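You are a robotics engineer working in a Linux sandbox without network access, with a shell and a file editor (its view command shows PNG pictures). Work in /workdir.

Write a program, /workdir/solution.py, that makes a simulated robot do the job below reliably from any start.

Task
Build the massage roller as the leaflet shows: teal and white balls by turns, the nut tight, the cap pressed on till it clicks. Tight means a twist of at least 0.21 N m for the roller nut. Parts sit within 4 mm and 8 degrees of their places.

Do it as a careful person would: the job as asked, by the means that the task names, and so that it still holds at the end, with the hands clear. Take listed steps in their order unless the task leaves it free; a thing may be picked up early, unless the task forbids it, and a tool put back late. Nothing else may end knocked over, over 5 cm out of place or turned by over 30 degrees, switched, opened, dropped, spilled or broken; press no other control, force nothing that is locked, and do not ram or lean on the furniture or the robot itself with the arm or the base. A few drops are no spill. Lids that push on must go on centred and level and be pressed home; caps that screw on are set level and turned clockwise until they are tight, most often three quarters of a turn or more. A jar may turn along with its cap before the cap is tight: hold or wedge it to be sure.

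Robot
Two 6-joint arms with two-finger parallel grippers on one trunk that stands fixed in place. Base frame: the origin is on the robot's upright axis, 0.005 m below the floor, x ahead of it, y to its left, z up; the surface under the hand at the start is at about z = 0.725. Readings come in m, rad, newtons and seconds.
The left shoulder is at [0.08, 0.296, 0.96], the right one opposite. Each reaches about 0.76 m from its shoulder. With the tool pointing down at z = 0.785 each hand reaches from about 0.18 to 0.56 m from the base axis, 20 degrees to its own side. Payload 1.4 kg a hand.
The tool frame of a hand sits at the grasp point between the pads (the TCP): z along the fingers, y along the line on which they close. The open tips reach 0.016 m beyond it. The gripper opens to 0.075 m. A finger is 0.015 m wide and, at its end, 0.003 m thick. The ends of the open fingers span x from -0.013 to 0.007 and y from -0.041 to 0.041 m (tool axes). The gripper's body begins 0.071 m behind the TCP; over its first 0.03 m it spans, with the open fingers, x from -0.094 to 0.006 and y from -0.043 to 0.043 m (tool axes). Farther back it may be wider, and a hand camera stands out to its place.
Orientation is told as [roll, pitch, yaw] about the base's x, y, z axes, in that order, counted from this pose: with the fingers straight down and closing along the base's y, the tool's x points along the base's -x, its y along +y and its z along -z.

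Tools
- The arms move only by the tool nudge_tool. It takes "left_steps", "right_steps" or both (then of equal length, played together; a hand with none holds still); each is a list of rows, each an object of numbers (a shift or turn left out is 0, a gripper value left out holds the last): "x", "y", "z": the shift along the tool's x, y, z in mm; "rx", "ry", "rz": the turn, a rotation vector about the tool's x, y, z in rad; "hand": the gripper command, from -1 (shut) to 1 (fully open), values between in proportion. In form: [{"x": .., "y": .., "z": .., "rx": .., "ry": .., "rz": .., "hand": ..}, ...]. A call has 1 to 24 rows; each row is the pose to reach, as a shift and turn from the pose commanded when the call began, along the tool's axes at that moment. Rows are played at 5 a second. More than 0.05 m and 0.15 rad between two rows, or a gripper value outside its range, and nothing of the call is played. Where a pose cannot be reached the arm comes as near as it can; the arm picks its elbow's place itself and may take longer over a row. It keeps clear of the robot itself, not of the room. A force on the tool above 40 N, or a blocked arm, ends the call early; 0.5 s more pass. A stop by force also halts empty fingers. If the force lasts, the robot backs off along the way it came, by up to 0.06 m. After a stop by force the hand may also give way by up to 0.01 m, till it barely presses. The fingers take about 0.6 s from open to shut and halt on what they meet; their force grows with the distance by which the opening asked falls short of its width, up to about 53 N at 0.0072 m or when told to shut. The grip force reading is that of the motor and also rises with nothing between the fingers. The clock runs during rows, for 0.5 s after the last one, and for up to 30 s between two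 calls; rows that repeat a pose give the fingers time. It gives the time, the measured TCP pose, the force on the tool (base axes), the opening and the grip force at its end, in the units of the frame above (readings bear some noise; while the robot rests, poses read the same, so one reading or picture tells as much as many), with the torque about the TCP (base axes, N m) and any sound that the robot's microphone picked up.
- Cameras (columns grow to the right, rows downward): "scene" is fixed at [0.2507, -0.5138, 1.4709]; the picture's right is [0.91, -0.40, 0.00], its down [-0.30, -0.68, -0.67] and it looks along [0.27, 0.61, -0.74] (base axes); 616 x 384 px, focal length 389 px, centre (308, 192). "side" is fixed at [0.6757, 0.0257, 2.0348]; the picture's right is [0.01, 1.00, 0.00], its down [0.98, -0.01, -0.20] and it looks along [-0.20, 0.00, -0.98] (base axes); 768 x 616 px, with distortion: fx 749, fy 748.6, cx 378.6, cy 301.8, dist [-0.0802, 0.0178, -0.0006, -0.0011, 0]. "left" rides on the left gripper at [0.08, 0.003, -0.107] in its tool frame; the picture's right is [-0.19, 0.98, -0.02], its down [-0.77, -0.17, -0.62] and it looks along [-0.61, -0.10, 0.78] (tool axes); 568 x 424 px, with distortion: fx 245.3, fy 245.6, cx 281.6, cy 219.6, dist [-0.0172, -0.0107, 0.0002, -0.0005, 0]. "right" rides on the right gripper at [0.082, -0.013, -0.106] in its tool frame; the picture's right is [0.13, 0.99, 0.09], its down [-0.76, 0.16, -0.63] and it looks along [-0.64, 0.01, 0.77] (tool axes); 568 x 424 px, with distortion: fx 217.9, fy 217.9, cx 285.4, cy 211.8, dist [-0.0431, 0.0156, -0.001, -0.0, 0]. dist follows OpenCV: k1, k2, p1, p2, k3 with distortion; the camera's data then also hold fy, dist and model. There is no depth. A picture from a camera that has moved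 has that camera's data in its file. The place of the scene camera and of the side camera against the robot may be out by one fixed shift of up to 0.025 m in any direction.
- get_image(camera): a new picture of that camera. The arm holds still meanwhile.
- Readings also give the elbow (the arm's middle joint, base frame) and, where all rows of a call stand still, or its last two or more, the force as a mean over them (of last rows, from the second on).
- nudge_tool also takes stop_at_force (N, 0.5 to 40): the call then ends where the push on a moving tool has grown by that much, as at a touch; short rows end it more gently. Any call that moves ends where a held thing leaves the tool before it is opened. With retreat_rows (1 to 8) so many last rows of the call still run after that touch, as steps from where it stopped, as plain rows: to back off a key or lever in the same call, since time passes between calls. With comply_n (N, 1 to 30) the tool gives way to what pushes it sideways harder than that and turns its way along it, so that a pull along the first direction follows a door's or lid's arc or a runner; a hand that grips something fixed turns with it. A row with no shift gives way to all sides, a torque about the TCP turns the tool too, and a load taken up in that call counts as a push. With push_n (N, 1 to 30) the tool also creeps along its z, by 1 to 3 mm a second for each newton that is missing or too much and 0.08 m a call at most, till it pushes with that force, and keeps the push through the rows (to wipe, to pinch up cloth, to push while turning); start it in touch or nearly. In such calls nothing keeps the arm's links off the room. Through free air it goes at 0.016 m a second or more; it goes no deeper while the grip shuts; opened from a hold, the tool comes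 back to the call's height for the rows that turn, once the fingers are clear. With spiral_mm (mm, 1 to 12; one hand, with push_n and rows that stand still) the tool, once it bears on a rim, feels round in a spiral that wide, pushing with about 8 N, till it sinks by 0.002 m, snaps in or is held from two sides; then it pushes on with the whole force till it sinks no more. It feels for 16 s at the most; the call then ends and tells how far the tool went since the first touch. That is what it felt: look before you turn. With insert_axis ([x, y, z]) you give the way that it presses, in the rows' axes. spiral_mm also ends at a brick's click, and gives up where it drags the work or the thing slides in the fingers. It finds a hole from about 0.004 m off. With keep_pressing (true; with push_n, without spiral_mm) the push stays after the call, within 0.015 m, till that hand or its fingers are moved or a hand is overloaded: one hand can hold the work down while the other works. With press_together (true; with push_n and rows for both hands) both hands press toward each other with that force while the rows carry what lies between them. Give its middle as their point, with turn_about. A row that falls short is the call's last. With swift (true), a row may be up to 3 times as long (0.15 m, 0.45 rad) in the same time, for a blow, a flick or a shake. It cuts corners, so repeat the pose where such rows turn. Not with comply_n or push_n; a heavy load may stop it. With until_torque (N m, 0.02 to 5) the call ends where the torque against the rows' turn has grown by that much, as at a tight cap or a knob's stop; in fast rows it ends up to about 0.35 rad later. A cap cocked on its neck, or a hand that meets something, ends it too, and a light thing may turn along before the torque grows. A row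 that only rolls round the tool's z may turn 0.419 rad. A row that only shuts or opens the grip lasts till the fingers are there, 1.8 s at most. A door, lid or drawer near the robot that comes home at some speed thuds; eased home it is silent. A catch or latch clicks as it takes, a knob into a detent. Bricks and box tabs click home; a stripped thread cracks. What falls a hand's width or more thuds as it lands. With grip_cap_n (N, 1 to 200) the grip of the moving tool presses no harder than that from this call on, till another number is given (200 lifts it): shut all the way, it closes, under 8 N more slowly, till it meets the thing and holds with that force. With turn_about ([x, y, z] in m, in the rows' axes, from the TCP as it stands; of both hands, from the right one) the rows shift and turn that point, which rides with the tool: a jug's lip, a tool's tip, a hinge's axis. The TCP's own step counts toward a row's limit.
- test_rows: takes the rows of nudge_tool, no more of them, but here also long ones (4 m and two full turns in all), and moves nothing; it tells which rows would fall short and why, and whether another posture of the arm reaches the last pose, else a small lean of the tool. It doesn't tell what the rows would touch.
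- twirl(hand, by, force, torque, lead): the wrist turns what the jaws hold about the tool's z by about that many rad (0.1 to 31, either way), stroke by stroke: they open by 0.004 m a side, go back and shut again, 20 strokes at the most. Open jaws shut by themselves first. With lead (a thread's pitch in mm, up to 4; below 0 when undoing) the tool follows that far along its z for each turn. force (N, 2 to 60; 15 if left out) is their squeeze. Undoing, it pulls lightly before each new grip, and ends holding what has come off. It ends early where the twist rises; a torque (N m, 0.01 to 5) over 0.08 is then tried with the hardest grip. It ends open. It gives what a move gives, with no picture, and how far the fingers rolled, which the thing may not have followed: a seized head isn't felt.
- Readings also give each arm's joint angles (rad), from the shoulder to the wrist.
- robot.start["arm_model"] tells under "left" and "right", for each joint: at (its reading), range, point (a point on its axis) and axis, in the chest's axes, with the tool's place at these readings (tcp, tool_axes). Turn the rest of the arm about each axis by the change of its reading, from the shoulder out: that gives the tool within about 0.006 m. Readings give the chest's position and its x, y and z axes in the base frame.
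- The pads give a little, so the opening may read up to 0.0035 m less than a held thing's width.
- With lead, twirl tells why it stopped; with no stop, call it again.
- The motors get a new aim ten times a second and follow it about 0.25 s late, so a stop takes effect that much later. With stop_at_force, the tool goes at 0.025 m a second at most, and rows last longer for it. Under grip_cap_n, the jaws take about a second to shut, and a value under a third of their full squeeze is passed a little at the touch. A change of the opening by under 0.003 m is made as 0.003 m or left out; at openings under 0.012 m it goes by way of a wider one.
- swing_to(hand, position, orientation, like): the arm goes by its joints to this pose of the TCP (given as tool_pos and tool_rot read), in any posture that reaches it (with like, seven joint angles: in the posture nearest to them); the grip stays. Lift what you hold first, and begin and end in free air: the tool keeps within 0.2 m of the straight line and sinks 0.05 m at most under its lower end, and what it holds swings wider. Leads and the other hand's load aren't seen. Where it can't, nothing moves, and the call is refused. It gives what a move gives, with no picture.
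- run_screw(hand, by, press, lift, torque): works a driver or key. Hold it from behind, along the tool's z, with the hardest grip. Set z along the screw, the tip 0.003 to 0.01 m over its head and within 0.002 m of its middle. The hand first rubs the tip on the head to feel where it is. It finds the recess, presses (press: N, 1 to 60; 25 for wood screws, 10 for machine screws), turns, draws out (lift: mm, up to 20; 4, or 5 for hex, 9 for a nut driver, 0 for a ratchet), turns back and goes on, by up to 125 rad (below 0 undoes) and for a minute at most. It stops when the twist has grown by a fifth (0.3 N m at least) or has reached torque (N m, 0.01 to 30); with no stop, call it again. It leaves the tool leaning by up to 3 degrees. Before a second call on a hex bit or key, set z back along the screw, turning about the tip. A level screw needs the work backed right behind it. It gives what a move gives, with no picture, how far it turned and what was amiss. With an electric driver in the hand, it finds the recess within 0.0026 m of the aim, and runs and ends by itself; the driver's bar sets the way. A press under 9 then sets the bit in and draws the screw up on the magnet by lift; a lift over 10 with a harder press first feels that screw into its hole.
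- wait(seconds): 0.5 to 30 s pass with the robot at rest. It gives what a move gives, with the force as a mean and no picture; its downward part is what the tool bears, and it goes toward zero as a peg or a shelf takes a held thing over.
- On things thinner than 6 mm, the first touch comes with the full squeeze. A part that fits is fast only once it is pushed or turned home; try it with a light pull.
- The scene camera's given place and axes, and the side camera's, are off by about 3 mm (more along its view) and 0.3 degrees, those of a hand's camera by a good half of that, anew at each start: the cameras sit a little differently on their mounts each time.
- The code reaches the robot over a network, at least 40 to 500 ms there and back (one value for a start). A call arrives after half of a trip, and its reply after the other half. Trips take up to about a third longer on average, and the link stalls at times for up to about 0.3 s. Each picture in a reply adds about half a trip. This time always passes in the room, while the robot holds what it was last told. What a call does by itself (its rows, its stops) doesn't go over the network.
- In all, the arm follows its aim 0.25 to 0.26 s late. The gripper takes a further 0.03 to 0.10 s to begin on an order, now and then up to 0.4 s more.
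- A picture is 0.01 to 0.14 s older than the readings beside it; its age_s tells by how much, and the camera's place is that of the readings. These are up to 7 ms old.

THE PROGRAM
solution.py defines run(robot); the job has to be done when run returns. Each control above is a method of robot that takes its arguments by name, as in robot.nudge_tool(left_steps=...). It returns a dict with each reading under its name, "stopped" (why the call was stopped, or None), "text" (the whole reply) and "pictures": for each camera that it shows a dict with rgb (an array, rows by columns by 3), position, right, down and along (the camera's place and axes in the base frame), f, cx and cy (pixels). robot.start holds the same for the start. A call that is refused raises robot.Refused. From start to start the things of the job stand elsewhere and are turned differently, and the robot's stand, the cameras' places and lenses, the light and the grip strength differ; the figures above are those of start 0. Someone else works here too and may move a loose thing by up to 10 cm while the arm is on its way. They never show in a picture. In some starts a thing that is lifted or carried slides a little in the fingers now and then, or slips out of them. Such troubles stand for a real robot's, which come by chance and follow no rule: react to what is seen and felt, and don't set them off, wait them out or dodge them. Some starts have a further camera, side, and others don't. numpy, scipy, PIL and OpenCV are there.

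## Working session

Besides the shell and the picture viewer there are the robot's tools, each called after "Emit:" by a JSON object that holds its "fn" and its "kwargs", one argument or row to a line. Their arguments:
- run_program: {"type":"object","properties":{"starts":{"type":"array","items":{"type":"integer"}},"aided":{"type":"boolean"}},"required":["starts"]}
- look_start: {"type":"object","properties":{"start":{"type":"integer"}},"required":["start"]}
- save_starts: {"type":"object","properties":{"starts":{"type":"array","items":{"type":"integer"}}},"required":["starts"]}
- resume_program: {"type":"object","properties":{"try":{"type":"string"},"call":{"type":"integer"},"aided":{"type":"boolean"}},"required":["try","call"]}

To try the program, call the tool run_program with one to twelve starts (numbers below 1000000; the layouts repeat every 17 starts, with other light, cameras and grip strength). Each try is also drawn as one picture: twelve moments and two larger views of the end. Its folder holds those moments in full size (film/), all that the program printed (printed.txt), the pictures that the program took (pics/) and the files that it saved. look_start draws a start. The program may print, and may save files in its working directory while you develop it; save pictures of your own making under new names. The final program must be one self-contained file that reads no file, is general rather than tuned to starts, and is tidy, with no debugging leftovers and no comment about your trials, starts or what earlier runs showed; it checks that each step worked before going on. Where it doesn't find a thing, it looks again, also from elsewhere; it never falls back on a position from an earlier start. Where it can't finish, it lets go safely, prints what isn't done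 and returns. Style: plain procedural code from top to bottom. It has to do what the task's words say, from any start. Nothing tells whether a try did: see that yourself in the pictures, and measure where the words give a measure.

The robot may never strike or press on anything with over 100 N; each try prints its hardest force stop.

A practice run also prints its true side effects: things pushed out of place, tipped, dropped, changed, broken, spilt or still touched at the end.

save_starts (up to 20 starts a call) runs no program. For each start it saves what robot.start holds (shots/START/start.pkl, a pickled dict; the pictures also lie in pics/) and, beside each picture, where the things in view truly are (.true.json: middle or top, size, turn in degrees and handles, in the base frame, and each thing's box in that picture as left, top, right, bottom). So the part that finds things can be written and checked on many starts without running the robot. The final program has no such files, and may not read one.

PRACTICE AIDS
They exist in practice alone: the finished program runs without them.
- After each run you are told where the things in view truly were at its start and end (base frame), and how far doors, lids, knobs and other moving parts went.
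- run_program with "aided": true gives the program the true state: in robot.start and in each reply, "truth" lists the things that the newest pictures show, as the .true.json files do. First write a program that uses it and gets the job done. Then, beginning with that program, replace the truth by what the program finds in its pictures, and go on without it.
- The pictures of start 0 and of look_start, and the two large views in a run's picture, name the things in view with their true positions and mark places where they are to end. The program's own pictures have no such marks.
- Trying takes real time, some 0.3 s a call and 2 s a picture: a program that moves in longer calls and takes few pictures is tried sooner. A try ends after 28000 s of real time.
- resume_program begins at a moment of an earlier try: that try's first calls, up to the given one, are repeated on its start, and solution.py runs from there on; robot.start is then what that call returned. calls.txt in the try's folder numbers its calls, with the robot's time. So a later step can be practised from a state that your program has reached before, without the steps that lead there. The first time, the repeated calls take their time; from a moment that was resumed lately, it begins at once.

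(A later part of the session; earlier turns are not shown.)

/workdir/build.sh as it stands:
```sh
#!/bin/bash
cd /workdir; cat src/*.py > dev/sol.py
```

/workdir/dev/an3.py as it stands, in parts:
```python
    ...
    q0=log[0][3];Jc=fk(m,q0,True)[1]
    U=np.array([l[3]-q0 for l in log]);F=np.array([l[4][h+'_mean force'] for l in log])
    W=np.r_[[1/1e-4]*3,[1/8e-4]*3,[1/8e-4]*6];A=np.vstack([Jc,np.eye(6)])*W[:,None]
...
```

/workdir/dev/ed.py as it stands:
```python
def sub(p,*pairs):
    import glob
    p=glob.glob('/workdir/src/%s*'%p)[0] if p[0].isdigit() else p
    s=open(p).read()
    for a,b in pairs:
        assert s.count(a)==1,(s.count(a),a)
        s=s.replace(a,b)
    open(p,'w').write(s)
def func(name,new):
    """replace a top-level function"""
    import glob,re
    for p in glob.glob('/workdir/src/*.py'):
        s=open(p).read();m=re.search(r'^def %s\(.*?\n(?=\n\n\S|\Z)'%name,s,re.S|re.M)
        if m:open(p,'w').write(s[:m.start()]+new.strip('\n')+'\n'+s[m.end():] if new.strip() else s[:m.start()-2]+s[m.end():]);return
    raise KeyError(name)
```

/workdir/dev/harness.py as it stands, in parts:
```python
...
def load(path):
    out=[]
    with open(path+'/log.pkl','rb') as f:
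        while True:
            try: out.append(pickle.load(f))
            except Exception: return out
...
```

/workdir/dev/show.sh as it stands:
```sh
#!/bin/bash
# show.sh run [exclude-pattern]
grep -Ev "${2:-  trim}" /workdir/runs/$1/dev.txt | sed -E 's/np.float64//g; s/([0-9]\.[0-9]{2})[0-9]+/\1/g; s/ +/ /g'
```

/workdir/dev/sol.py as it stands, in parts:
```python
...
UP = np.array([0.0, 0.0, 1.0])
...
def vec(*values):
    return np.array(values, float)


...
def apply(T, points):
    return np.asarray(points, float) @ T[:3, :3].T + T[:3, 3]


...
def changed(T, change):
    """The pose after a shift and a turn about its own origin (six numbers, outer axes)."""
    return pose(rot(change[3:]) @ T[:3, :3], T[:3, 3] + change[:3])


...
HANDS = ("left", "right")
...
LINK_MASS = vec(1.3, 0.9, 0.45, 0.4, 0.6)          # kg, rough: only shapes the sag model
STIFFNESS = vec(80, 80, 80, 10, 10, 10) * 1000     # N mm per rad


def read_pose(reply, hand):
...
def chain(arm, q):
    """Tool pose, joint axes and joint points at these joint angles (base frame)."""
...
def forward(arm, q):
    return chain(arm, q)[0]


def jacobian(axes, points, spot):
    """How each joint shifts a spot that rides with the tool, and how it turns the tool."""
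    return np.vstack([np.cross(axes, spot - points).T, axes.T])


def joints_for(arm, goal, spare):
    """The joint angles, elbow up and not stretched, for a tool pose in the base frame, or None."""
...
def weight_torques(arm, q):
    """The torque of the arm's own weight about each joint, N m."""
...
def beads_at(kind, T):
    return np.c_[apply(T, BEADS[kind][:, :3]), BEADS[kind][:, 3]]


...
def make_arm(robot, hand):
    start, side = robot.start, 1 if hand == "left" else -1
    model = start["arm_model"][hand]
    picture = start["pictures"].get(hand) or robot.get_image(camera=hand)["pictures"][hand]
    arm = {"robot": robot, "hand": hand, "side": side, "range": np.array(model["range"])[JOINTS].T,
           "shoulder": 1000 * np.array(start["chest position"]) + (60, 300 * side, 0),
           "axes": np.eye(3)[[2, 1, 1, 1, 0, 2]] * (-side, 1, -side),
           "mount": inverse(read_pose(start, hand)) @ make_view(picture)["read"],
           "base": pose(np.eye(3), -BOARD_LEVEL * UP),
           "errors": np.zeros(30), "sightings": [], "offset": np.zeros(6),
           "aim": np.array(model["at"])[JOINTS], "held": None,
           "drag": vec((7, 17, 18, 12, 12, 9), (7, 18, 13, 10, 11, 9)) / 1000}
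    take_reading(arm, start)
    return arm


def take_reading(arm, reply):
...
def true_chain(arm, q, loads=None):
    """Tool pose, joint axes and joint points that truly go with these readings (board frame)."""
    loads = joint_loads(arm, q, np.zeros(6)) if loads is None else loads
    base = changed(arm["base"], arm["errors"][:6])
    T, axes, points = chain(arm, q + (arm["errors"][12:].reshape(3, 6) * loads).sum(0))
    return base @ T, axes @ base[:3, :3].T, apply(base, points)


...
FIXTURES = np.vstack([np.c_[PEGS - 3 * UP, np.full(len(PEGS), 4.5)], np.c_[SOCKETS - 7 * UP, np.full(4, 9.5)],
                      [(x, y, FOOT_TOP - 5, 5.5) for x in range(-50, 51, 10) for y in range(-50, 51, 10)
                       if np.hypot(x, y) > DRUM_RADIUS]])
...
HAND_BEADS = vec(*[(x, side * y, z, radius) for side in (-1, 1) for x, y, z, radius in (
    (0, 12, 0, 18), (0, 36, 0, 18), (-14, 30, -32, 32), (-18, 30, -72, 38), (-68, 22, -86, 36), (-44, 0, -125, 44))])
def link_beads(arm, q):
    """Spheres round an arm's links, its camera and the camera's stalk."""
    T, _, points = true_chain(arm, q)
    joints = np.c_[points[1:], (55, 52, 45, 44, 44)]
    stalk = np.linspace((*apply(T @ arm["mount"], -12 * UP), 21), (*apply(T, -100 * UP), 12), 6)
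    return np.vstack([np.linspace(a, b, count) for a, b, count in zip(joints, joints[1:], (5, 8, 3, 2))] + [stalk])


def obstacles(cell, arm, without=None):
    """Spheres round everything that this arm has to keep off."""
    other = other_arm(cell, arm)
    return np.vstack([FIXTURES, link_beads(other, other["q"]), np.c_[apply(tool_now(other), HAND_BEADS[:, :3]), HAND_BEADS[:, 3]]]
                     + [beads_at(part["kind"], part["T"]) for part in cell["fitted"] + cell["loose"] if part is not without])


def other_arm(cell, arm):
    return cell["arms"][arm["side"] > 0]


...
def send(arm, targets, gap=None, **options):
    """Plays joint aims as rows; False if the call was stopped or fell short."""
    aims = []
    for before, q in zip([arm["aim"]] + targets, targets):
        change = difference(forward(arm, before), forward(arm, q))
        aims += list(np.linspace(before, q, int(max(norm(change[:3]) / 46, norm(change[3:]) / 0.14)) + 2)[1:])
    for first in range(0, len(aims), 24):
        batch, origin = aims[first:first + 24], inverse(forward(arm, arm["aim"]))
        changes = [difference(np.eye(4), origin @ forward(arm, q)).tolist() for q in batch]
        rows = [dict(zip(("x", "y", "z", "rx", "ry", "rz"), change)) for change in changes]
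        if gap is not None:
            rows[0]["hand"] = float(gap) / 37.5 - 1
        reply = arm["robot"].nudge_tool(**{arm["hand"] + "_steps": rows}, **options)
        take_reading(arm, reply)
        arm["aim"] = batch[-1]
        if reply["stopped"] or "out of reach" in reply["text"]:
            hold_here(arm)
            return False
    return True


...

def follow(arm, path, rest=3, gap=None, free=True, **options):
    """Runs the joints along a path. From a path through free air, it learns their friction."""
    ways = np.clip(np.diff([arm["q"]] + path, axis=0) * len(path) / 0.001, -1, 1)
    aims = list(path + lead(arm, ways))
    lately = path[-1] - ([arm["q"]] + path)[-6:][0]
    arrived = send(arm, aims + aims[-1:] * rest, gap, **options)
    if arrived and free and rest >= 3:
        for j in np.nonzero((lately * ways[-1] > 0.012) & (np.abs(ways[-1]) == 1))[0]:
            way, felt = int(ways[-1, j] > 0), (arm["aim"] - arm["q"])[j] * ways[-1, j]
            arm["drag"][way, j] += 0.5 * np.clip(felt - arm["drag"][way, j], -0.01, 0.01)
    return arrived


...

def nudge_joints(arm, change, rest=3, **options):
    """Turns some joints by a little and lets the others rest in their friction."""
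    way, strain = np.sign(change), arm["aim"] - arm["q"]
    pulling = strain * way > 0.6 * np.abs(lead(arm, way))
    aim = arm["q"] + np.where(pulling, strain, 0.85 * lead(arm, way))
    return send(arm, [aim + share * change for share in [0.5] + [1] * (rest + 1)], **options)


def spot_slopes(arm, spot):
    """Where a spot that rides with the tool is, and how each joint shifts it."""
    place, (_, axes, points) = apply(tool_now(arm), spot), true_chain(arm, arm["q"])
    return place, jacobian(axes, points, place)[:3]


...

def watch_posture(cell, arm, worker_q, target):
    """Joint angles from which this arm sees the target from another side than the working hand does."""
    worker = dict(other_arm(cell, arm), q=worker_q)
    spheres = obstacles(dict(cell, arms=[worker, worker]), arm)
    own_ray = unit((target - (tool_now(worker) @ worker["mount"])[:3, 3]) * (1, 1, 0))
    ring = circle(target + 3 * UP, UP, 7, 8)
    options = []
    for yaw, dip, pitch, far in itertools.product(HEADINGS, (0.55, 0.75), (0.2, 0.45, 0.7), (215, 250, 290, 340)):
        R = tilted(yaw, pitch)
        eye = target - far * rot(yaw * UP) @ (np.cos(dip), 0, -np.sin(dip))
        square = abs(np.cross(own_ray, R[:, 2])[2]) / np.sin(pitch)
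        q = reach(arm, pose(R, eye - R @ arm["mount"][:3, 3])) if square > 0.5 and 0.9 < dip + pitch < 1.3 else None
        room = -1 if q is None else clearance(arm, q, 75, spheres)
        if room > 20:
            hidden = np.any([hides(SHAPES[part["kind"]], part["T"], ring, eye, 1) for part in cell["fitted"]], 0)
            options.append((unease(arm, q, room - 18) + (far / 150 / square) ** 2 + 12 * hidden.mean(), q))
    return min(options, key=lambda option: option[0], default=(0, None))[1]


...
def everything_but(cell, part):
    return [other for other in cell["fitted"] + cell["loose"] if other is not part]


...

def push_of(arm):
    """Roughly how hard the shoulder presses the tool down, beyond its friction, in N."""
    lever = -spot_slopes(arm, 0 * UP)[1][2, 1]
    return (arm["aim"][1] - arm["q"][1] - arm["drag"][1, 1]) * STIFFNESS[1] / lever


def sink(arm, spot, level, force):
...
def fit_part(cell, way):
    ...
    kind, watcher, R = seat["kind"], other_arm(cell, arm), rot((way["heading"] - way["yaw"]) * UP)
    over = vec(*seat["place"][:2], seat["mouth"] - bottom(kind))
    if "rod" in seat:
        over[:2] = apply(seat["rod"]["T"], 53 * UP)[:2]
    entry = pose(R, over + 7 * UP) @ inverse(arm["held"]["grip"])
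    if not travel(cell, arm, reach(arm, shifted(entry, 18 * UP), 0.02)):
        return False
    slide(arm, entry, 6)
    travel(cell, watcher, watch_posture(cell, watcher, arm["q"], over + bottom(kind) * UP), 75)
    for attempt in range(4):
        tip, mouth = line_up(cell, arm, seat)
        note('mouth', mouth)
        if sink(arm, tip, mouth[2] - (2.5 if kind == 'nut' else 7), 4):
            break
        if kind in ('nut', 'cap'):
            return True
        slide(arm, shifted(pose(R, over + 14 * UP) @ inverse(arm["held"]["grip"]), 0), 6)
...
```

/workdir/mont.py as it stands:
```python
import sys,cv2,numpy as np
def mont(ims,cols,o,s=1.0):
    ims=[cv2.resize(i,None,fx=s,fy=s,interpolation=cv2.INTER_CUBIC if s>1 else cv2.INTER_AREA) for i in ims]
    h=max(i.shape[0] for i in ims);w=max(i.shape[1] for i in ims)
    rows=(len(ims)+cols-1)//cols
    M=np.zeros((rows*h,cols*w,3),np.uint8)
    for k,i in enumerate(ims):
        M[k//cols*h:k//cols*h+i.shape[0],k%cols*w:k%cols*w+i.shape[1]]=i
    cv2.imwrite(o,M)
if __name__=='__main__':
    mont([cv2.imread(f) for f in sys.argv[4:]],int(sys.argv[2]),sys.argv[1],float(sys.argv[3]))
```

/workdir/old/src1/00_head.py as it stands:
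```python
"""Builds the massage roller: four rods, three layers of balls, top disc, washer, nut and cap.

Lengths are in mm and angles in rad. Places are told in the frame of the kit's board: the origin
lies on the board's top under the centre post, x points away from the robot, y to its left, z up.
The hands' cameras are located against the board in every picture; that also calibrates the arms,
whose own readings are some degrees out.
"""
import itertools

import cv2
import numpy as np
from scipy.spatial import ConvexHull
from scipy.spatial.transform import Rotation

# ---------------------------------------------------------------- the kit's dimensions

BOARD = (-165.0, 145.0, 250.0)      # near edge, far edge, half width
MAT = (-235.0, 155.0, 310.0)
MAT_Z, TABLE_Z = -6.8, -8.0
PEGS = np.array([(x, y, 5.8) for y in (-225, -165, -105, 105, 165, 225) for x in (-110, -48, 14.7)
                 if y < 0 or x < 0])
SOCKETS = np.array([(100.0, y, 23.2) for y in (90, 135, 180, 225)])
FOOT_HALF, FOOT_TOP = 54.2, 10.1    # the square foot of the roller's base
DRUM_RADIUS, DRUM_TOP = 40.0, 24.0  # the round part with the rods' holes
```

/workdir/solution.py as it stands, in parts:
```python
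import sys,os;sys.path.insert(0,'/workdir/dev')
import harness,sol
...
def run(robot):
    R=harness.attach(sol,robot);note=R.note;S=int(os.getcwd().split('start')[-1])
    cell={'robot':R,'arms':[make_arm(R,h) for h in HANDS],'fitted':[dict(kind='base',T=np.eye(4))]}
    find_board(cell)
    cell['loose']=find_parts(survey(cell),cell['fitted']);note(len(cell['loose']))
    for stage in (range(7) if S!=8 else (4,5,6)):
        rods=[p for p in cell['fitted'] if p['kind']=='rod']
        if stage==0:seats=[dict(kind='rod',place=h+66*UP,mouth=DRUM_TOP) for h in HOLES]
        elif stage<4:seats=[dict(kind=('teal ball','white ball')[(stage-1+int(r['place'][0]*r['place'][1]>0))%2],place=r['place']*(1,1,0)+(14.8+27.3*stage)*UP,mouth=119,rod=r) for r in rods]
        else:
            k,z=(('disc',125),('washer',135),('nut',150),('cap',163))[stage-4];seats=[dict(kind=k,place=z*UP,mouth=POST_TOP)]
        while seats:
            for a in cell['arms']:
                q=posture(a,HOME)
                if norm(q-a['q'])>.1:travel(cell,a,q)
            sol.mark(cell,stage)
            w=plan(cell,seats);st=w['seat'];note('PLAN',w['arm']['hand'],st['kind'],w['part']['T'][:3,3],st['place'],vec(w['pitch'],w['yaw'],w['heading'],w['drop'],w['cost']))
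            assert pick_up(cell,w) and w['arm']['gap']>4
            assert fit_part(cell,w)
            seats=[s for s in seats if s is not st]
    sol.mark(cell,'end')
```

View /workdir/runs/012_start6/film.png

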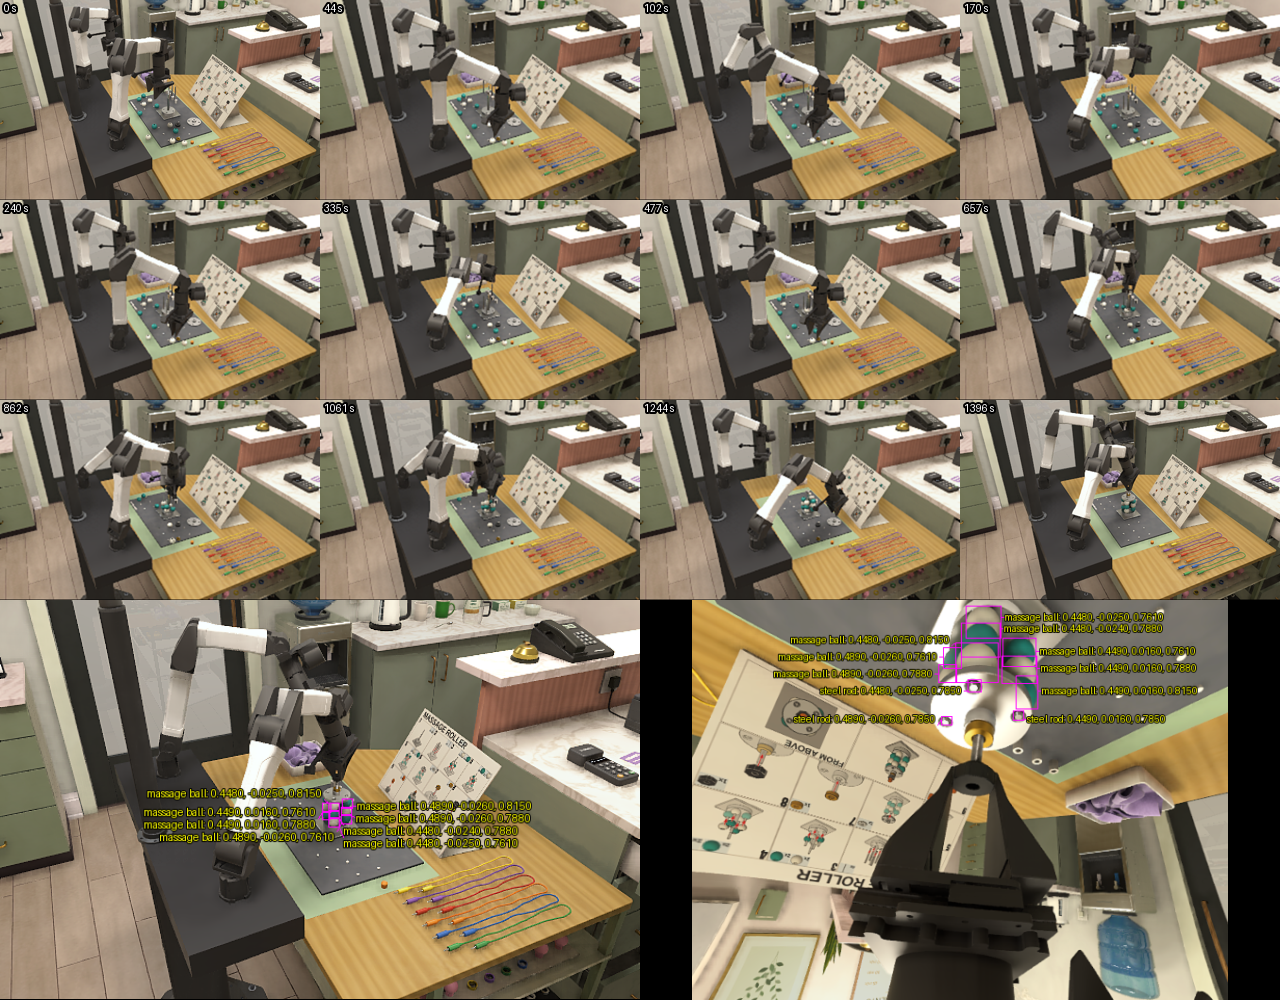

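```bash
cd /workdir && dev/show.sh 012_start6 "  trim|pick|MARK|\] at " | cut -c1-130 | awk -F'[][ ]' '($2>=636&&$2<=660)||($2>=690&&$2<=701)||($2>=724&&$2<=729)||$2>=754'; ls -la --time-style=full-iso runs/012_start6/{solution.py,log.pkl,film.png}; ls runs/012_start6/pics | wc -l
```

```text
[637 1194] held 0.62 [ 0.06 0.06 -0.04 -0.77 2.75 0. ] [0.34 0.35 0.23] [ 18.41 -23.59 999.55] [(290.0), (254.0)] [-0. 0.2 0.06]
[637 1194] rod 0.57 [ -1.63 0.9 118.81]
[637 1194] miss [ 0.39 -1.01 0. ] 9.46
[637 1194] mouth [ 19.07 21.6 118.81]
[637 1194] sink [ 20.26 23.93 128.27] -3.7 [ 0.1 0.15 -0.36 6.24 12.04 0.06]
[638 1196] sink [ 19.11 23.53 123.08] -0.6 [-0.28 19.77 0.21 -0.24 1.59 0.24]
[639 1198] sink [ 18.66 23.2 121.25] 0.4 [-0.14 26.15 -0.35 -0.3 -0.22 0.07]
[640 1199] sink [ 17.98 22.86 118.56] 1.1 [-0.01 30.98 -0.6 0.02 0.7 -0.74]
[641 1200] sink [ 17.67 23.29 118.22] 2.5 [-1.23 39.8 0.4 0.02 -0.55 0.42]
[642 1202] sink [ 19.47 25.15 117.97] 3.7 [-0.85 47.41 0.47 10.61 -0.26 0.25]
[643 1203] sink [ 21.35 25.77 117.7 ] 4.2 [ 1.27 51.08 8.94 0.01 0.17 -0.49]
[647 1207] held 0.65 [-0.06 -0.02 0.09 0.62 2.19 -0. ] [0.4 0.37 0.29] [ 11.73 8.21 999.9 ] [(287.0), (243.0)] [ 1.08 -1.13 -0.72]
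[647 1207] rod 0.52 [ -1.54 0.81 118.81]
[647 1207] miss [0.45 3.84 0. ] 1.04
[652 1213] held 0.65 [ 0.03 0.01 -0.02 0. 0. -0. ] [0.4 0.39 0.29] [ 12.79 -12.1 999.85] [(285.0), (249.0)] [ 0.47 -0.45 0.28]
[652 1213] rod 0.49 [ -0.67 -0.48 118.81]
[652 1213] miss [ 1.22 -1.96 0. ] 1.15
[655 1215] held 0.66 [ 0.05 0.07 -0.07 -1.43 0.88 -0. ] [0.39 0.37 0.28] [ 4.57 0.31 999.99] [(288.0), (242.0)] [ 0.51 -0.31 0.05]
[655 1215] rod 0.55 [ -0.73 -0.83 118.81]
[655 1215] miss [-0.52 -0.27 0. ] 1.00
[655 1215] mouth [ 19.97 19.87 118.81]
[655 1215] sink [ 20.67 20.29 119.82] -3.6 [-0.39 0.8 -0.22 7.48 6.79 0.7 ]
[656 1217] sink [ 20.47 20.29 119.1 ] 0.8 [ 0.4 28.77 -0.49 0.53 1.72 -0.69]
[657 1218] sink [ 19.37 19.46 113.51] 0.6 [ 0.1 27.55 0.19 -0.43 0.81 0.51]
[658 1220] sink [ 19.19 19.56 113.42] 1.2 [-0.33 31.39 -0.22 -0.05 0.01 -0.16]
[659 1221] sink [ 18.33 17.8 109.05] 0.9 [ 1.81 29.34 -4.54 1.37 0.88 0.72]
[659 1221] sink [ 18.33 17.8 109.05] 0.9 [ 1.81 29.34 -4.54 1.37 0.88 0.72]
[660 1222] sink [ 17.25 18.11 106.86] 1.0 [-2.17 30.28 -2.48 1.87 -1.34 -0.45]
[660 1222] seat True
[692 1280] held 0.57 [ 0. -0.03 0. 0.46 -0. -0. ] [0.17 0.09 0.14] [ 16.41 4.65 999.85] [(363.0), (245.0)] [-0.3 -0.35 -0.15]
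[692 1280] miss [ 0.29 -0.05 0. ] -0.74
[692 1280] mouth [ 0. 0. 166.3]
[692 1280] sink [ -0.37 -0.03 165.56] -3.0 [ 0.49 0.91 -0.56 -17.01 1.21 1.72]
[693 1282] sink [ -1.57 -0.3 162.83] 1.0 [-1.3 24.98 -6.96 3.15 -0.37 -0.37]
[694 1284] sink [ -1.55 -0.4 159.67] 1.1 [-0.05 25.81 -0.46 2.21 -0.36 0.33]
[697 1287] held 0.58 [ 0.34 0.07 -0.17 -1.81 -6.95 0. ] [0.19 0.09 0.16] [ 2.3 4.06 999.99] [(378.0), (247.0)] [ 0.02 -0.53 -0.19]
[697 1287] yaw [-0. 0. -0.]
[697 1287] rod 0.0 [ -0.08 -0.75 119.94]
[697 1287] rod 0.0 [ -0.03 0.45 120.29]
[697 1287] rod 0.0 [ -0.73 -0.83 118.81]
[697 1287] rod 0.0 [ 0.19 1.42 119.04]
[697 1287] sink [ -0.56 -0.82 124.54] -4.2 [ 2. -6.29 9.58 -16.74 16.05 1.61]
[698 1289] sink [ -0.92 -1.1 120.21] -0.3 [-0.24 17.42 0.05 2.26 -0.16 0.41]
[699 1290] sink [ -0.81 -1.12 117.61] 0.5 [-0.05 22.44 -0.77 3.67 -0.3 0.66]
[700 1291] sink [ -0.89 -0.98 113.74] 0.8 [-0.44 24.04 0.7 3.11 -0.39 -1.39]
[701 1293] sink [ -0.99 -1. 110.58] 0.5 [-0.08 21.99 -1.18 4.06 0.38 0.56]
[701 1293] seat True
[724 1337] held 0.66 [ 0.01 0.05 0.01 -2.44 5.38 -0. ] [0.53 0.48 0.55] [ 20.5 11.64 999.72] [(389.0), (286.0)] [ 0.71 -0.64 0.03]
[724 1337] miss [-0.14 -0.11 0. ] 0.03
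[724 1337] mouth [ 0. 0. 166.3]
[724 1337] sink [ 0.14 0.11 166.33] -3.2 [ -0.39 1.06 -14.74 1.65 -0.78 1.25]
[725 1339] sink [ -0.45 -0.71 161.25] 1.1 [ -0.08 26.8 -18.13 13.09 -1.51 -0.05]
[726 1340] sink [ -0.47 -0.7 160.88] 1.6 [-0.1 30.25 -0.21 0.37 0.11 0.96]
[727 1342] sink [ -0.67 -0.97 158.89] 2.2 [ 0.38 33.95 -6.96 5.34 0.31 -1.3 ]
[728 1344] sink [ 0.73 0.04 135.66] -8.9 [ 2.08 -33.67 15.01 -15.62 5.14 -1.02]
[729 1345] sink [ -0.26 -0.64 132.42] 0.3 [ 0.15 21.91 -9.15 5.69 1. 0.08]
[729 1345] seat True
[754 1390] held 0.65 [-0.16 -0.02 0.06 2.61 1.49 -0. ] [0.34 0.28 0.24] [ 4.27 -8.93 999.95] [(287.0), (233.0)] [ 0.39 -0.54 0.09]
[754 1390] miss [ 0.39 -0.03 0. ] 6.60
[754 1390] mouth [ 0. 0. 166.3]
[754 1390] sink [ 0.28 0.65 172.9 ] -3.6 [ -0.09 -0.43 -1.52 -10.11 -0.13 0.03]
[755 1392] sink [ 0.09 0.52 172.35] 1.0 [-0.31 27.39 0.08 -0.67 -0.52 0.72]
[756 1394] sink [ -1. -0.29 165.56] 0.7 [-0.13 25.41 -2.77 0.88 0.1 -0.56]
[757 1395] sink [ -1.01 -0.29 165.47] 1.3 [ 0. 29.36 -0.05 0.1 0. -0. ]
[758 1396] sink [ -1.52 -0.53 163.68] 1.5 [-0.18 30.44 -0.94 -0.24 0.57 0.86]
-rw-r--r-- 1 agent agent 1742589 1970-01-01 00:00:00.000000000 +0000 runs/012_start6/film.png
-rw-r--r-- 1 agent agent 3224678 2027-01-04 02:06:58.118336110 +0000 runs/012_start6/log.pkl
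-rw-r--r-- 1 agent agent    1441 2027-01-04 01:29:00.705521236 +0000 runs/012_start6/solution.py
484
```

```bash
cd /workdir && dev/show.sh 012_start6 "xxx" | cut -c1-130 | awk -F'[][ ]' '($2>=222&&$2<=246)||($2>=627&&$2<=636)' | grep -v "\] rod"
```

```text
[222 428] held 0.64 [-0.38 0.71 0.14 1.68 2.1 -0. ] [0.63 0.63 0.28] [ 4.63 2.86 999.99] [(255.0), (221.0)] [-0. -0.23 0.95]
[222 428] miss [2. 0.57 0. ] 5.16
[222 428] trim [2. 0.57] [ -2.93 20.24 11.15 -14.48 5.5 -9.22]
[223 430] trim [1.2 0.65] [ -1.14 1.33 -0.81 -19.77 8.98 -0.86]
[224 432] trim [1.21 0.56] [ 0.17 -0.12 0.14 -25.92 0.63 -0.8 ]
[225 434] trim [-0.89 0.16] [ -0.8 -0.57 0.46 -23.77 5.58 0.03]
[226 436] trim [0.71 0.92] [ 0.83 0.02 0.06 4.82 -9.57 1.83]
[229 437] held 0.71 [ 0.34 0.31 -0.19 0.55 2.41 -0. ] [0.36 0.36 0.18] [ -0.75 7.81 999.97] [(257.0), (222.0)] [ 0.55 -1.38 0.28]
[229 437] miss [-0.07 1.11 0. ] 4.81
[229 437] trim [-0.07 1.11] [ 0.4 0.11 0.02 -17.59 -10.44 -0.76]
[230 440] trim [0.31 0.57] [ -0.66 0.81 -0.22 -20.1 -13.83 -0.46]
[231 441] trim [0.45 0.27] [ -0.8 -0.14 0.18 -22.74 -15.75 -0.3 ]
[232 443] trim [-1.38 -0.43] [ 0.61 -0.51 -0.33 -16.05 -1.29 -0.3 ]
[233 445] trim [-0.93 -0.25] [ 0.23 0.41 -0.37 14.6 -11.38 1.17]
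[236 446] held 0.72 [-0. 0.08 -0.04 1.05 2.34 -0. ] [0.31 0.31 0.17] [ -3.95 -0.04 999.99] [(257.0), (226.0)] [ 1.1 -0.96 0.47]
[236 446] miss [-1.45 -0.79 0. ] 5.68
[236 446] trim [-1.45 -0.79] [ 0.4 0.05 -0.07 18.64 -13.23 0.2 ]
[237 448] trim [-1.31 -0.43] [ 0.07 0.1 -0.77 25.61 -1.07 -0.29]
[238 450] trim [0.56 0.97] [ 1.85 -0.16 -0.61 21.67 -7.9 0.97]
[239 452] trim [0.58 0.8 ] [ -0.3 -0.18 0.23 -17.69 -10.41 -0.15]
[240 454] trim [ 0.11 -0.21] [ 0.02 -0.14 0.63 -18.21 -9.66 -2.07]
[242 454] held 0.67 [ 0.17 0.16 -0.04 -0.72 0.79 0. ] [0.35 0.35 0.18] [ 6.8 1.28 999.98] [(256.0), (219.0)] [ 0.12 -0.61 0.32]
[242 454] miss [ 0.77 -0.37 0. ] 4.26
[242 454] mouth [-20.76 -20.47 119.86]
[242 454] sink [-20.68 -19.44 124.13] -4.1 [ 0.02 -0.14 0.63 -18.21 -9.66 -2.07]
[243 456] sink [-21.85 -19.71 121.65] 0.5 [-1.78 26.04 -1.09 -0.97 -1.53 1.45]
[244 457] sink [-23.06 -20.44 115.86] 0.2 [ 0. 23.98 0.42 -0.03 1. -0.18]
[245 458] sink [-23.69 -21.47 110.83] -0.8 [ 0.72 18.57 1.55 -0.77 -0.29 0.08]
[246 462] sink [-22.35 -22.1 58.76] -0.2 [ -2.29 21.67 11.83 -23.53 -2.61 -3.1 ]
[246 462] seat True
[627 1186] held 0.67 [ 0.13 0.92 -0.55 1.75 2.1 0. ] [0.43 0.38 0.27] [ 0.94 -2.49 1000. ] [(291.0), (258.0)] [ 1.14 -0.9 0.18]
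[627 1186] miss [-0.17 1.15 0. ] 8.86
[627 1186] trim [-0.17 1.15] [ 1.37 13.69 10.3 -11.69 -12.2 2.17]
[628 1188] trim [-0.03 0.14] [ 0.1 -0.75 2.05 -13.81 -12.85 -0.94]
[630 1188] held 0.69 [ 0.14 0.15 -0.08 2.63 3.45 0. ] [0.38 0.35 0.24] [ 6.41 -9.69 999.93] [(290.0), (248.0)] [ 0.82 -0.95 -0.04]
[630 1188] miss [-0.98 2.28 0. ] 8.93
[630 1188] trim [-0.98 2.28] [ 0.1 -0.75 2.05 -13.81 -12.85 -0.94]
[631 1190] trim [0.04 0.86] [ 0.08 0.9 -1.48 -14.78 -16.12 0.03]
[632 1192] trim [ 0.03 -0.33] [ 1.3 0.24 0.07 -14.04 -10.68 0.45]
[634 1192] held 0.64 [ 0.08 0.06 -0.1 -0.52 3.22 0. ] [0.34 0.35 0.23] [ 16.2 -24.85 999.56] [(290.0), (254.0)] [ 0.71 -0.47 -0.12
[634 1192] miss [ 0.2 -0.8 0. ] 9.42
[634 1192] trim [ 0.2 -0.8] [ 1.3 0.24 0.07 -14.04 -10.68 0.45]
[635 1194] trim [-0.34 -0.11] [ 0.1 0.15 -0.36 6.24 12.04 0.06]
```

```bash
cd /workdir && cat > dev/t20.py <<'E'
from viz import *
import harness as H
def hb(a,q):
    T=true_chain(a,q)[0];return np.vstack([link_beads(a,q),np.c_[apply(T,HAND_BEADS[:,:3]),HAND_BEADS[:,3]]])
for run in('012_start8','012_start6'):
    L=H.load('runs/'+run);cell=[x for t,n,x in L if t=='state'][0];out=[]
    for t,n,x in L:
        if t=='call' and x[0]=='nudge_tool':
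            A=cell['arms']
            for a in A:take_reading(a,x[2])
            B=[dict(a,errors=np.zeros(30),base=np.eye(4)) for a in A]
            r=[]
            for X in(A,B):
                u,v=hb(X[0],X[0]['q']),hb(X[1],X[1]['q']);D=cdist(u[:,:3],v[:,:3])-u[:,3:]-v[:,3];r+=[round(D.min()),tuple(map(int,np.unravel_index(D.argmin(),D.shape)))]
            out.append((n,*r,'meet' in x[2]['text']))
    print([o for o in out if o[-1]][:5]);print(sorted([o for o in out if not o[-1]],key=lambda o:o[3])[:40:5])
E
python3 dev/t20.py
cat > dev/t21.py <<'E'
# friction model from logs
from viz import *
import harness as H
from scipy.optimize import least_squares
run=sys.argv[1]
L=H.load('runs/'+run);cell=None;D={h:[] for h in HANDS}
for t,n,x in L:
    if t=='state':cell=x
    if cell and t=='call' and x[0]=='nudge_tool':
        for a in cell['arms']:
            rows=x[1].get(a['hand']+'_steps')
            if not rows:continue
            T0=forward(a,a['aim']);aims=[a['aim']]+[joints_for(a,T0@changed(np.eye(4),vec(*[r[k] for k in('x','y','z','rx','ry','rz')])),0) for r in rows]
            q0=a['q'];take_reading(a,x[2]);a['aim']=aims[-1];q=a['q']
            T,ax,pt=chain(a,q);J=jacobian(ax,pt,T[:3,3]);r=x[2];h=a['hand']
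            tau=J.T@np.r_[r.get(h+'_mean force',r[h+'_force']),1000*np.array(r[h+'_moment'])]
            D[h].append(dict(n=n,dq=q-q0,s=a['aim']-q,w=weight_torques(a,q),q=q,Jz=J[2],gap=a['gap'],gf=r[h+'_gripper_force'],est=tau/STIFFNESS,last=aims[-1]-aims[max(-8,-len(aims))],rows=len(rows)))
pickle.dump(D,open('dev/F.pkl','wb'))
for h in HANDS:
    d=D[h];A=lambda k:np.array([e[k] for e in d])
    print(h,'force-est residual',1e3*(A('est')-A('s')).mean(0),1e3*(A('est')-A('s')).std(0),1e3*np.diff(A('est')-A('s'),axis=0)[A('rows')[1:]<6].std(0)/1.41)
    rod=(abs(A('gap')-6.6)<1)*1.;ball=(abs(A('gap')-29)<.6)*1.
    for j in range(6):
        ok=(abs(A('dq')[:,j])>.012)&(A('dq')[:,j]*A('s')[:,j]>0)&(A('dq')[:,j]*A('last')[:,j]>0);sg=np.sign(A('dq')[:,j]);w=A('w')[:,j];Jz=A('Jz')[:,j]/STIFFNESS[j]*1e3
        X=np.c_[sg,sg*abs(w),w,rod*Jz,ball*Jz][ok];y=1e3*A('s')[ok,j]
        c=np.linalg.solve(X.T@X+1e-3*np.eye(5),X.T@y);c0=np.linalg.lstsq(np.c_[X[:,0],np.ones(len(y))],y,rcond=None)[0]
        print(j,ok.sum(),c,'res %.1f'%(y-X@c).std(),'plain %.1f'%(y-np.c_[X[:,0],np.ones(len(y))]@c0).std(),'w',w.mean().round(2),w.std().round(2))
E
python3 dev/t21.py 012_start6
```

```text
[(51, 31, (24, 33), 29, (24, 33), True), (66, 32, (24, 33), 30, (24, 33), True), (81, 31, (24, 33), 28, (24, 33), True), (83, 31, (24, 33), 28, (24, 33), True), (85, 31, (24, 33), 28, (24, 33), True)]
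[(72, 30, (24, 33), 27, (24, 33), False), (79, 30, (24, 33), 27, (24, 33), False), (69, 31, (24, 33), 28, (24, 33), False), (58, 32, (24, 33), 29, (24, 33), False), (3, 232, (28, 34), 230, (28, 34), False), (14, 295, (27, 34), 292, (28, 34), False), (7, 430, (28, 34), 427, (28, 34), False), (37, 491, (1, 2), 488, (1, 2), False)]
[]
[(117, 15, (28, 33), 16, (28, 33), False), (93, 22, (26, 33), 22, (28, 34), False), (108, 21, (26, 33), 23, (28, 34), False), (111, 23, (26, 33), 25, (26, 33), False), (116, 24, (25, 33), 26, (26, 33), False), (53, 22, (27, 32), 29, (27, 32), False), (62, 21, (27, 32), 29, (27, 32), False), (497, 28, (32, 34), 29, (32, 34), False)]
left force-est residual [ -0.24 -12.22   0.65   0.02  -1.34   0.96] [  5.41  23.83  28.21 101.57  17.61  10.27] [ 2.57 11.4   7.79 47.16 11.38  4.43]
0 44 [5.62 0.   0.   0.   0.  ] res 2.0 plain 2.0 w 0.0 0.0
1 84 [ 3.23  2.22 -0.25  0.4   0.12] res 3.0 plain 4.6 w 9.13 1.91
2 79 [ 8.08  2.02 -1.47 -0.14 -0.5 ] res 5.8 plain 5.9 w 4.65 0.55
3 91 [9.23 8.45 2.62 0.62 0.14] res 4.5 plain 6.1 w 0.6 0.36
4 43 [ 11.73 -29.18 -28.99   1.27  -2.03] res 2.0 plain 2.4 w 0.04 0.06
5 44 [  7.77 -13.61 -58.71 -10.66   1.09] res 2.8 plain 2.9 w -0.0 0.0
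right force-est residual [ -0.2  -12.08   1.96  11.79   2.3   -0.6 ] [  5.46  26.3   28.02 109.09  18.07  12.56] [ 3.16 12.18 10.39 57.32 11.29  5.76]
0 45 [5.35 0.   0.   0.   0.  ] res 2.6 plain 2.6 w 0.0 0.0
1 105 [-0.59  2.57 -0.2   0.03  0.11] res 4.5 plain 7.5 w 9.36 2.1
2 104 [ 2.7   2.68 -1.58 -1.81 -0.54] res 7.4 plain 7.9 w 4.79 0.59
3 117 [ 8.49  8.98  0.81  0.62 -0.01] res 5.6 plain 7.2 w 0.57 0.35
4 52 [ 12.54   3.67 -19.03  -0.16   0.67] res 3.1 plain 3.4 w 0.0 0.07
5 52 [ 10.21 131.67 102.09 -46.34 -28.33] res 4.3 plain 4.5 w -0.0 0.0
```

```bash
cd /workdir && python3 - <<'E'
import sys;sys.path.insert(0,'/workdir/dev')
from ed import *
sub('20',('''# N mm per rad
''','''# N mm per rad
FRICTION = vec((5.5, 1.5, 5, 9, 12, 9), (0, 2.4, 2.3, 8.7, 0, 0)) / 1000    # lag in rad: fixed, and per N m borne
'''))
sub('40',('vec((7, 17, 18, 12, 12, 9), (7, 18, 13, 10, 11, 9))','vec((0, 2, 5, 0, 0, 0), (0, -2, -5, 0, 0, 0))'))
func('lead','''
def lead(arm, q, way):
    """How far each joint's aim has to run ahead to move it that way, against friction and the load."""
    friction = FRICTION[0] + FRICTION[1] * np.abs(weight_torques(arm, q)) + np.where(way < 0, *arm["drag"])
    T, axes, points = chain(arm, q)
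    weight = WEIGHTS.get(arm["held"]["kind"], 0.15) if arm["held"] else 0
    return way * friction + weight * jacobian(axes, points, T[:3, 3])[2] / STIFFNESS
''')
func('follow','''
def follow(arm, path, rest=3, gap=None, free=True, **options):
    """Runs the joints along a path. From a path through free air, it learns their friction."""
    ways = np.clip(np.diff([arm["q"]] + path, axis=0) * len(path) / 0.001, -1, 1)
    aims = [q + lead(arm, q, way) for q, way in zip(path, ways)]
    lately = path[-1] - ([arm["q"]] + path)[-6:][0]
    arrived = send(arm, aims + aims[-1:] * rest, gap, **options)
    if arrived and free and rest >= 3:
        for j in np.nonzero((lately * ways[-1] > 0.02) & (np.abs(ways[-1]) == 1))[0]:
            arm["drag"][int(ways[-1, j] > 0), j] += 0.3 * np.clip((path[-1] - arm["q"])[j] * ways[-1, j], -0.008, 0.008)
    return arrived
''')
func('nudge_joints','''
def nudge_joints(arm, change, rest=3, **options):
    """Turns some joints by a little and lets the others rest in their friction."""
    way = np.sign(change)
    at_ease = arm["q"] + lead(arm, arm["q"], 0 * way)
    needed, strain = arm["q"] + lead(arm, arm["q"], way) - at_ease, arm["aim"] - at_ease
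    aim = at_ease + np.where(strain * way > 0.8 * needed * way, strain, needed) * np.abs(way)
    return send(arm, [aim + share * change for share in [0.5] + [1] * (rest + 1)], **options)
''')
func('push_of','''
def push_of(arm):
    """Roughly how hard the shoulder presses the tool down, beyond its friction, in N."""
    strain = arm["aim"] - arm["q"] - lead(arm, arm["q"], np.ones(6))
    return strain[1] * STIFFNESS[1] / -spot_slopes(arm, 0 * UP)[1][2, 1]
''')
open('src/00_head.py','a').write('WEIGHTS = {"rod": 0.5, "disc": 1.2}     # N; the other parts are light\n')
func('obstacles','''
def arm_beads(arm, q):
    return np.vstack([link_beads(arm, q), np.c_[apply(true_chain(arm, q)[0], HAND_BEADS[:, :3]), HAND_BEADS[:, 3]]])


def obstacles(cell, arm, without=None):
    """Spheres round everything that this arm has to keep off; the other arm gets a wide berth."""
    other = other_arm(cell, arm)
    return np.vstack([FIXTURES, arm_beads(other, other["q"]) + (0, 0, 0, 30)]
                     + [beads_at(part["kind"], part["T"]) for part in everything_but(cell, without)])
''')
sub('65',('''def watch_posture(cell, arm, worker_q, target):''','''def watch_posture(cell, arm, target):'''),
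('''    worker = dict(other_arm(cell, arm), q=worker_q)
    spheres = obstacles(dict(cell, arms=[worker, worker]), arm)
''','''    worker = other_arm(cell, arm)
    spheres = np.vstack([obstacles(cell, arm)] + [arm_beads(worker, worker["q"]) + (0, 0, z, 30) for z in (-45, 45)])
'''),('if room > 20:','if room > 14:'),('room - 18','room - 10'),('(215, 250, 290, 340)','(215, 240, 265, 290, 320, 360)'))
sub('70',('watcher, arm["q"], over','watcher, over'))
E
./build.sh; sed -i 's/(range(7) if S!=8 else (4,5,6))/(4,5,6)/' solution.py
```

```text
(no output)
```

Emit:
{"fn": "run_program", "kwargs": {
  "starts": [8]
}}

```text
start 8: the program ran to its end; ended at 258 s after 136 calls; force stops 0; side effects: roller nut is still touched; picture: runs/013_start8/film.png
truly, at the start (base frame, m): steel rod middle [0.561, 0.203, 0.782], turned -48.0 degrees; steel rod middle [0.559, 0.147, 0.782], turned -102.0 degrees; steel rod middle [0.549, 0.125, 0.782], turned -33.0 degrees; steel rod middle [0.56, 0.1, 0.782], turned 106.0 degrees; massage ball middle [0.429, -0.156, 0.742], turned 6.0 degrees; massage ball middle [0.388, -0.299, 0.734], turned -53.0 degrees; massage ball middle [0.423, 0.159, 0.742], turned -113.0 degrees; massage ball middle [0.415, -0.095, 0.742], turned 140.0 degrees; massage ball middle [0.342, 0.226, 0.742], turned -63.0 degrees; massage ball middle [0.319, -0.224, 0.742], turned 52.0 degrees; massage ball middle [0.423, 0.084, 0.742], turned -108.0 degrees; massage ball middle [0.31, -0.144, 0.742], turned 102.0 degrees; massage ball middle [0.369, 0.147, 0.742], turned -90.0 degrees; massage ball middle [0.424, 0.219, 0.742], turned -3.0 degrees; massage ball middle [0.327, 0.05, 0.742], turned 4.0 degrees; massage ball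 middle [0.32, -0.057, 0.742], turned 120.0 degrees
truly, at the end (base frame, m): steel rod middle [0.561, 0.203, 0.782], turned -48.0 degrees; steel rod middle [0.559, 0.147, 0.782], turned -102.0 degrees; steel rod middle [0.549, 0.125, 0.782], turned -33.0 degrees; steel rod middle [0.56, 0.1, 0.782], turned 106.0 degrees; massage ball middle [0.429, -0.156, 0.742], turned 6.0 degrees; massage ball middle [0.388, -0.299, 0.734], turned -53.0 degrees; massage ball middle [0.423, 0.159, 0.742], turned -113.0 degrees; massage ball middle [0.415, -0.095, 0.742], turned 140.0 degrees; massage ball middle [0.342, 0.226, 0.742], turned -63.0 degrees; massage ball middle [0.319, -0.224, 0.742], turned 52.0 degrees; massage ball middle [0.423, 0.084, 0.742], turned -108.0 degrees; massage ball middle [0.31, -0.144, 0.742], turned 102.0 degrees; massage ball middle [0.369, 0.147, 0.742], turned -90.0 degrees; massage ball middle [0.424, 0.219, 0.742], turned -3.0 degrees; massage ball middle [0.327, 0.05, 0.742], turned 4.0 degrees; massage ball middle [0.32, -0.057, 0.742], turned 120.0 degrees
```

```bash
cd /workdir; dev/show.sh 013_start8 "  trim|held|pick|mouth|\] at " | cut -c1-130
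```

```text
[36 71] 20
[36 71] MARK 4 cpu 24
[36 71] PLAN right disc [ 120.16 -214.33 14.75] [ 0. 0. 125.] [0.45 0.16 0.16 5. 2.8 ]
[43 99] gap 22.5 [ 4.48 0.31 12.74] [ 1.62 -0. 12.5 ]
[49 114] miss [ 0.04 -1.82 0. ] 5.90
[56 123] miss [0.85 0.67 0. ] 5.56
[60 127] miss [0.29 0.29 0. ] 5.75
[60 127] sink [ 0.22 0.23 172.05] -3.9 [ 0.98 -7.87 -4.28 -25.95 13.19 -0.78]
[61 129] sink [ -0.48 -0.3 164.45] -0.9 [ 0.21 10.12 -4.2 -6.48 3.87 0.43]
[62 130] sink [ -1.1 -0.35 158.75] -0.2 [-0.66 14.85 -5.51 -4.13 3.2 0.69]
[63 133] MARK disc cpu 25
[65 133] yaw [-0.02 0. -0. ]
[65 133] sink [ -0.01 0.3 127.9 ] 0.3 [ 4.05 17.96 4.23 -17.91 19.05 -0.66]
[66 135] sink [ -0.23 -0.05 124.39] 0.7 [ 0.93 20.55 -3.78 -5.29 4.65 -0.53]
[67 136] sink [ -0.23 -0.07 118.03] 0.1 [-0.14 16.76 -3.67 -1.04 2.52 -0.83]
[68 138] sink [ -0.21 -0.47 115.41] 1.0 [ 0.43 22.42 -6.27 -2.32 2.51 0.58]
[69 139] sink [ -0.12 -0.2 111.39] 0.6 [-0.04 20.05 -3.09 -2.09 3.55 -0.81]
[69 139] seat True
[73 143] DONE disc 0.51 [ 0.19 -0.47 0.37]
[75 153] MARK 5 cpu 26
[75 153] PLAN right washer [ -0.48 -115.06 4.43] [ 0. 0. 135.] [0.3 0.63 0.63 5. 4.83]
[82 165] gap 19.3 [ 2.55 -0.28 14.24] [ 1.87 0. 13.5 ]
[88 180] miss [-1.22 2.13 0. ] 6.60
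[91 182] miss [-0.16 0.33 0. ] 6.45
[91 182] sink [ 0.75 0.22 172.75] -4.2 [ 1.07 -2.72 1.1 -17.08 -7.31 -0.51]
[92 184] sink [ 1.17 -0.67 170.99] 1.2 [ 1.47 29.65 -1.36 0.26 -1.12 -0.24]
[93 185] sink [ 0.33 -1.44 162.42] -0.0 [-0.39 22.46 -0.81 -0.23 -0.9 0.67]
[94 186] sink [ -0.11 -1.74 159.8 ] 0.0 [ 0.11 23.09 0.31 -1.55 0.64 0.02]
[95 189] sink [ 0.37 -0.77 138.7 ] -8.6 [ 7.3 -30.18 12.75 -17.73 11.73 6.09]
[96 190] sink [ -0.01 -1.47 136.88] 1.4 [ 1.19 30.29 -3.49 0.52 1.64 0.06]
[97 192] sink [ -0.34 -1.79 131.79] 1.0 [ 0.75 28.34 -0.32 1.56 2.09 -0.17]
[97 192] seat True
[101 195] DONE washer 0.64 [-0.11 -0.86 -0.33]
[103 205] MARK 6 cpu 27
[103 205] PLAN right nut [ 27.35 -158.35 11.04] [ 0. 0. 150.] [0.45 0.47 0.63 5. 3.02]
[110 217] gap 26.70 [ 2.06 -0.03 9.22] [0.63 0. 8.5 ]
[116 232] miss [-0.3 2.07 0. ] 6.63
[123 241] miss [-2.38 -2.77 0. ] 6.65
[130 250] miss [-1.68 -0.05 0. ] 5.92
[135 256] miss [0.37 0.14 0. ] 5.45
[135 256] sink [ 0.14 0.33 171.76] -4.0 [ -0.45 -0.92 -1.18 -23.32 -0.16 -0.14]
[136 258] sink [ -0.36 -0.79 163.23] -1.3 [ 1.25 15.62 -0.12 -1.23 0.9 0.31]
[136 258] MARK end cpu 28
```

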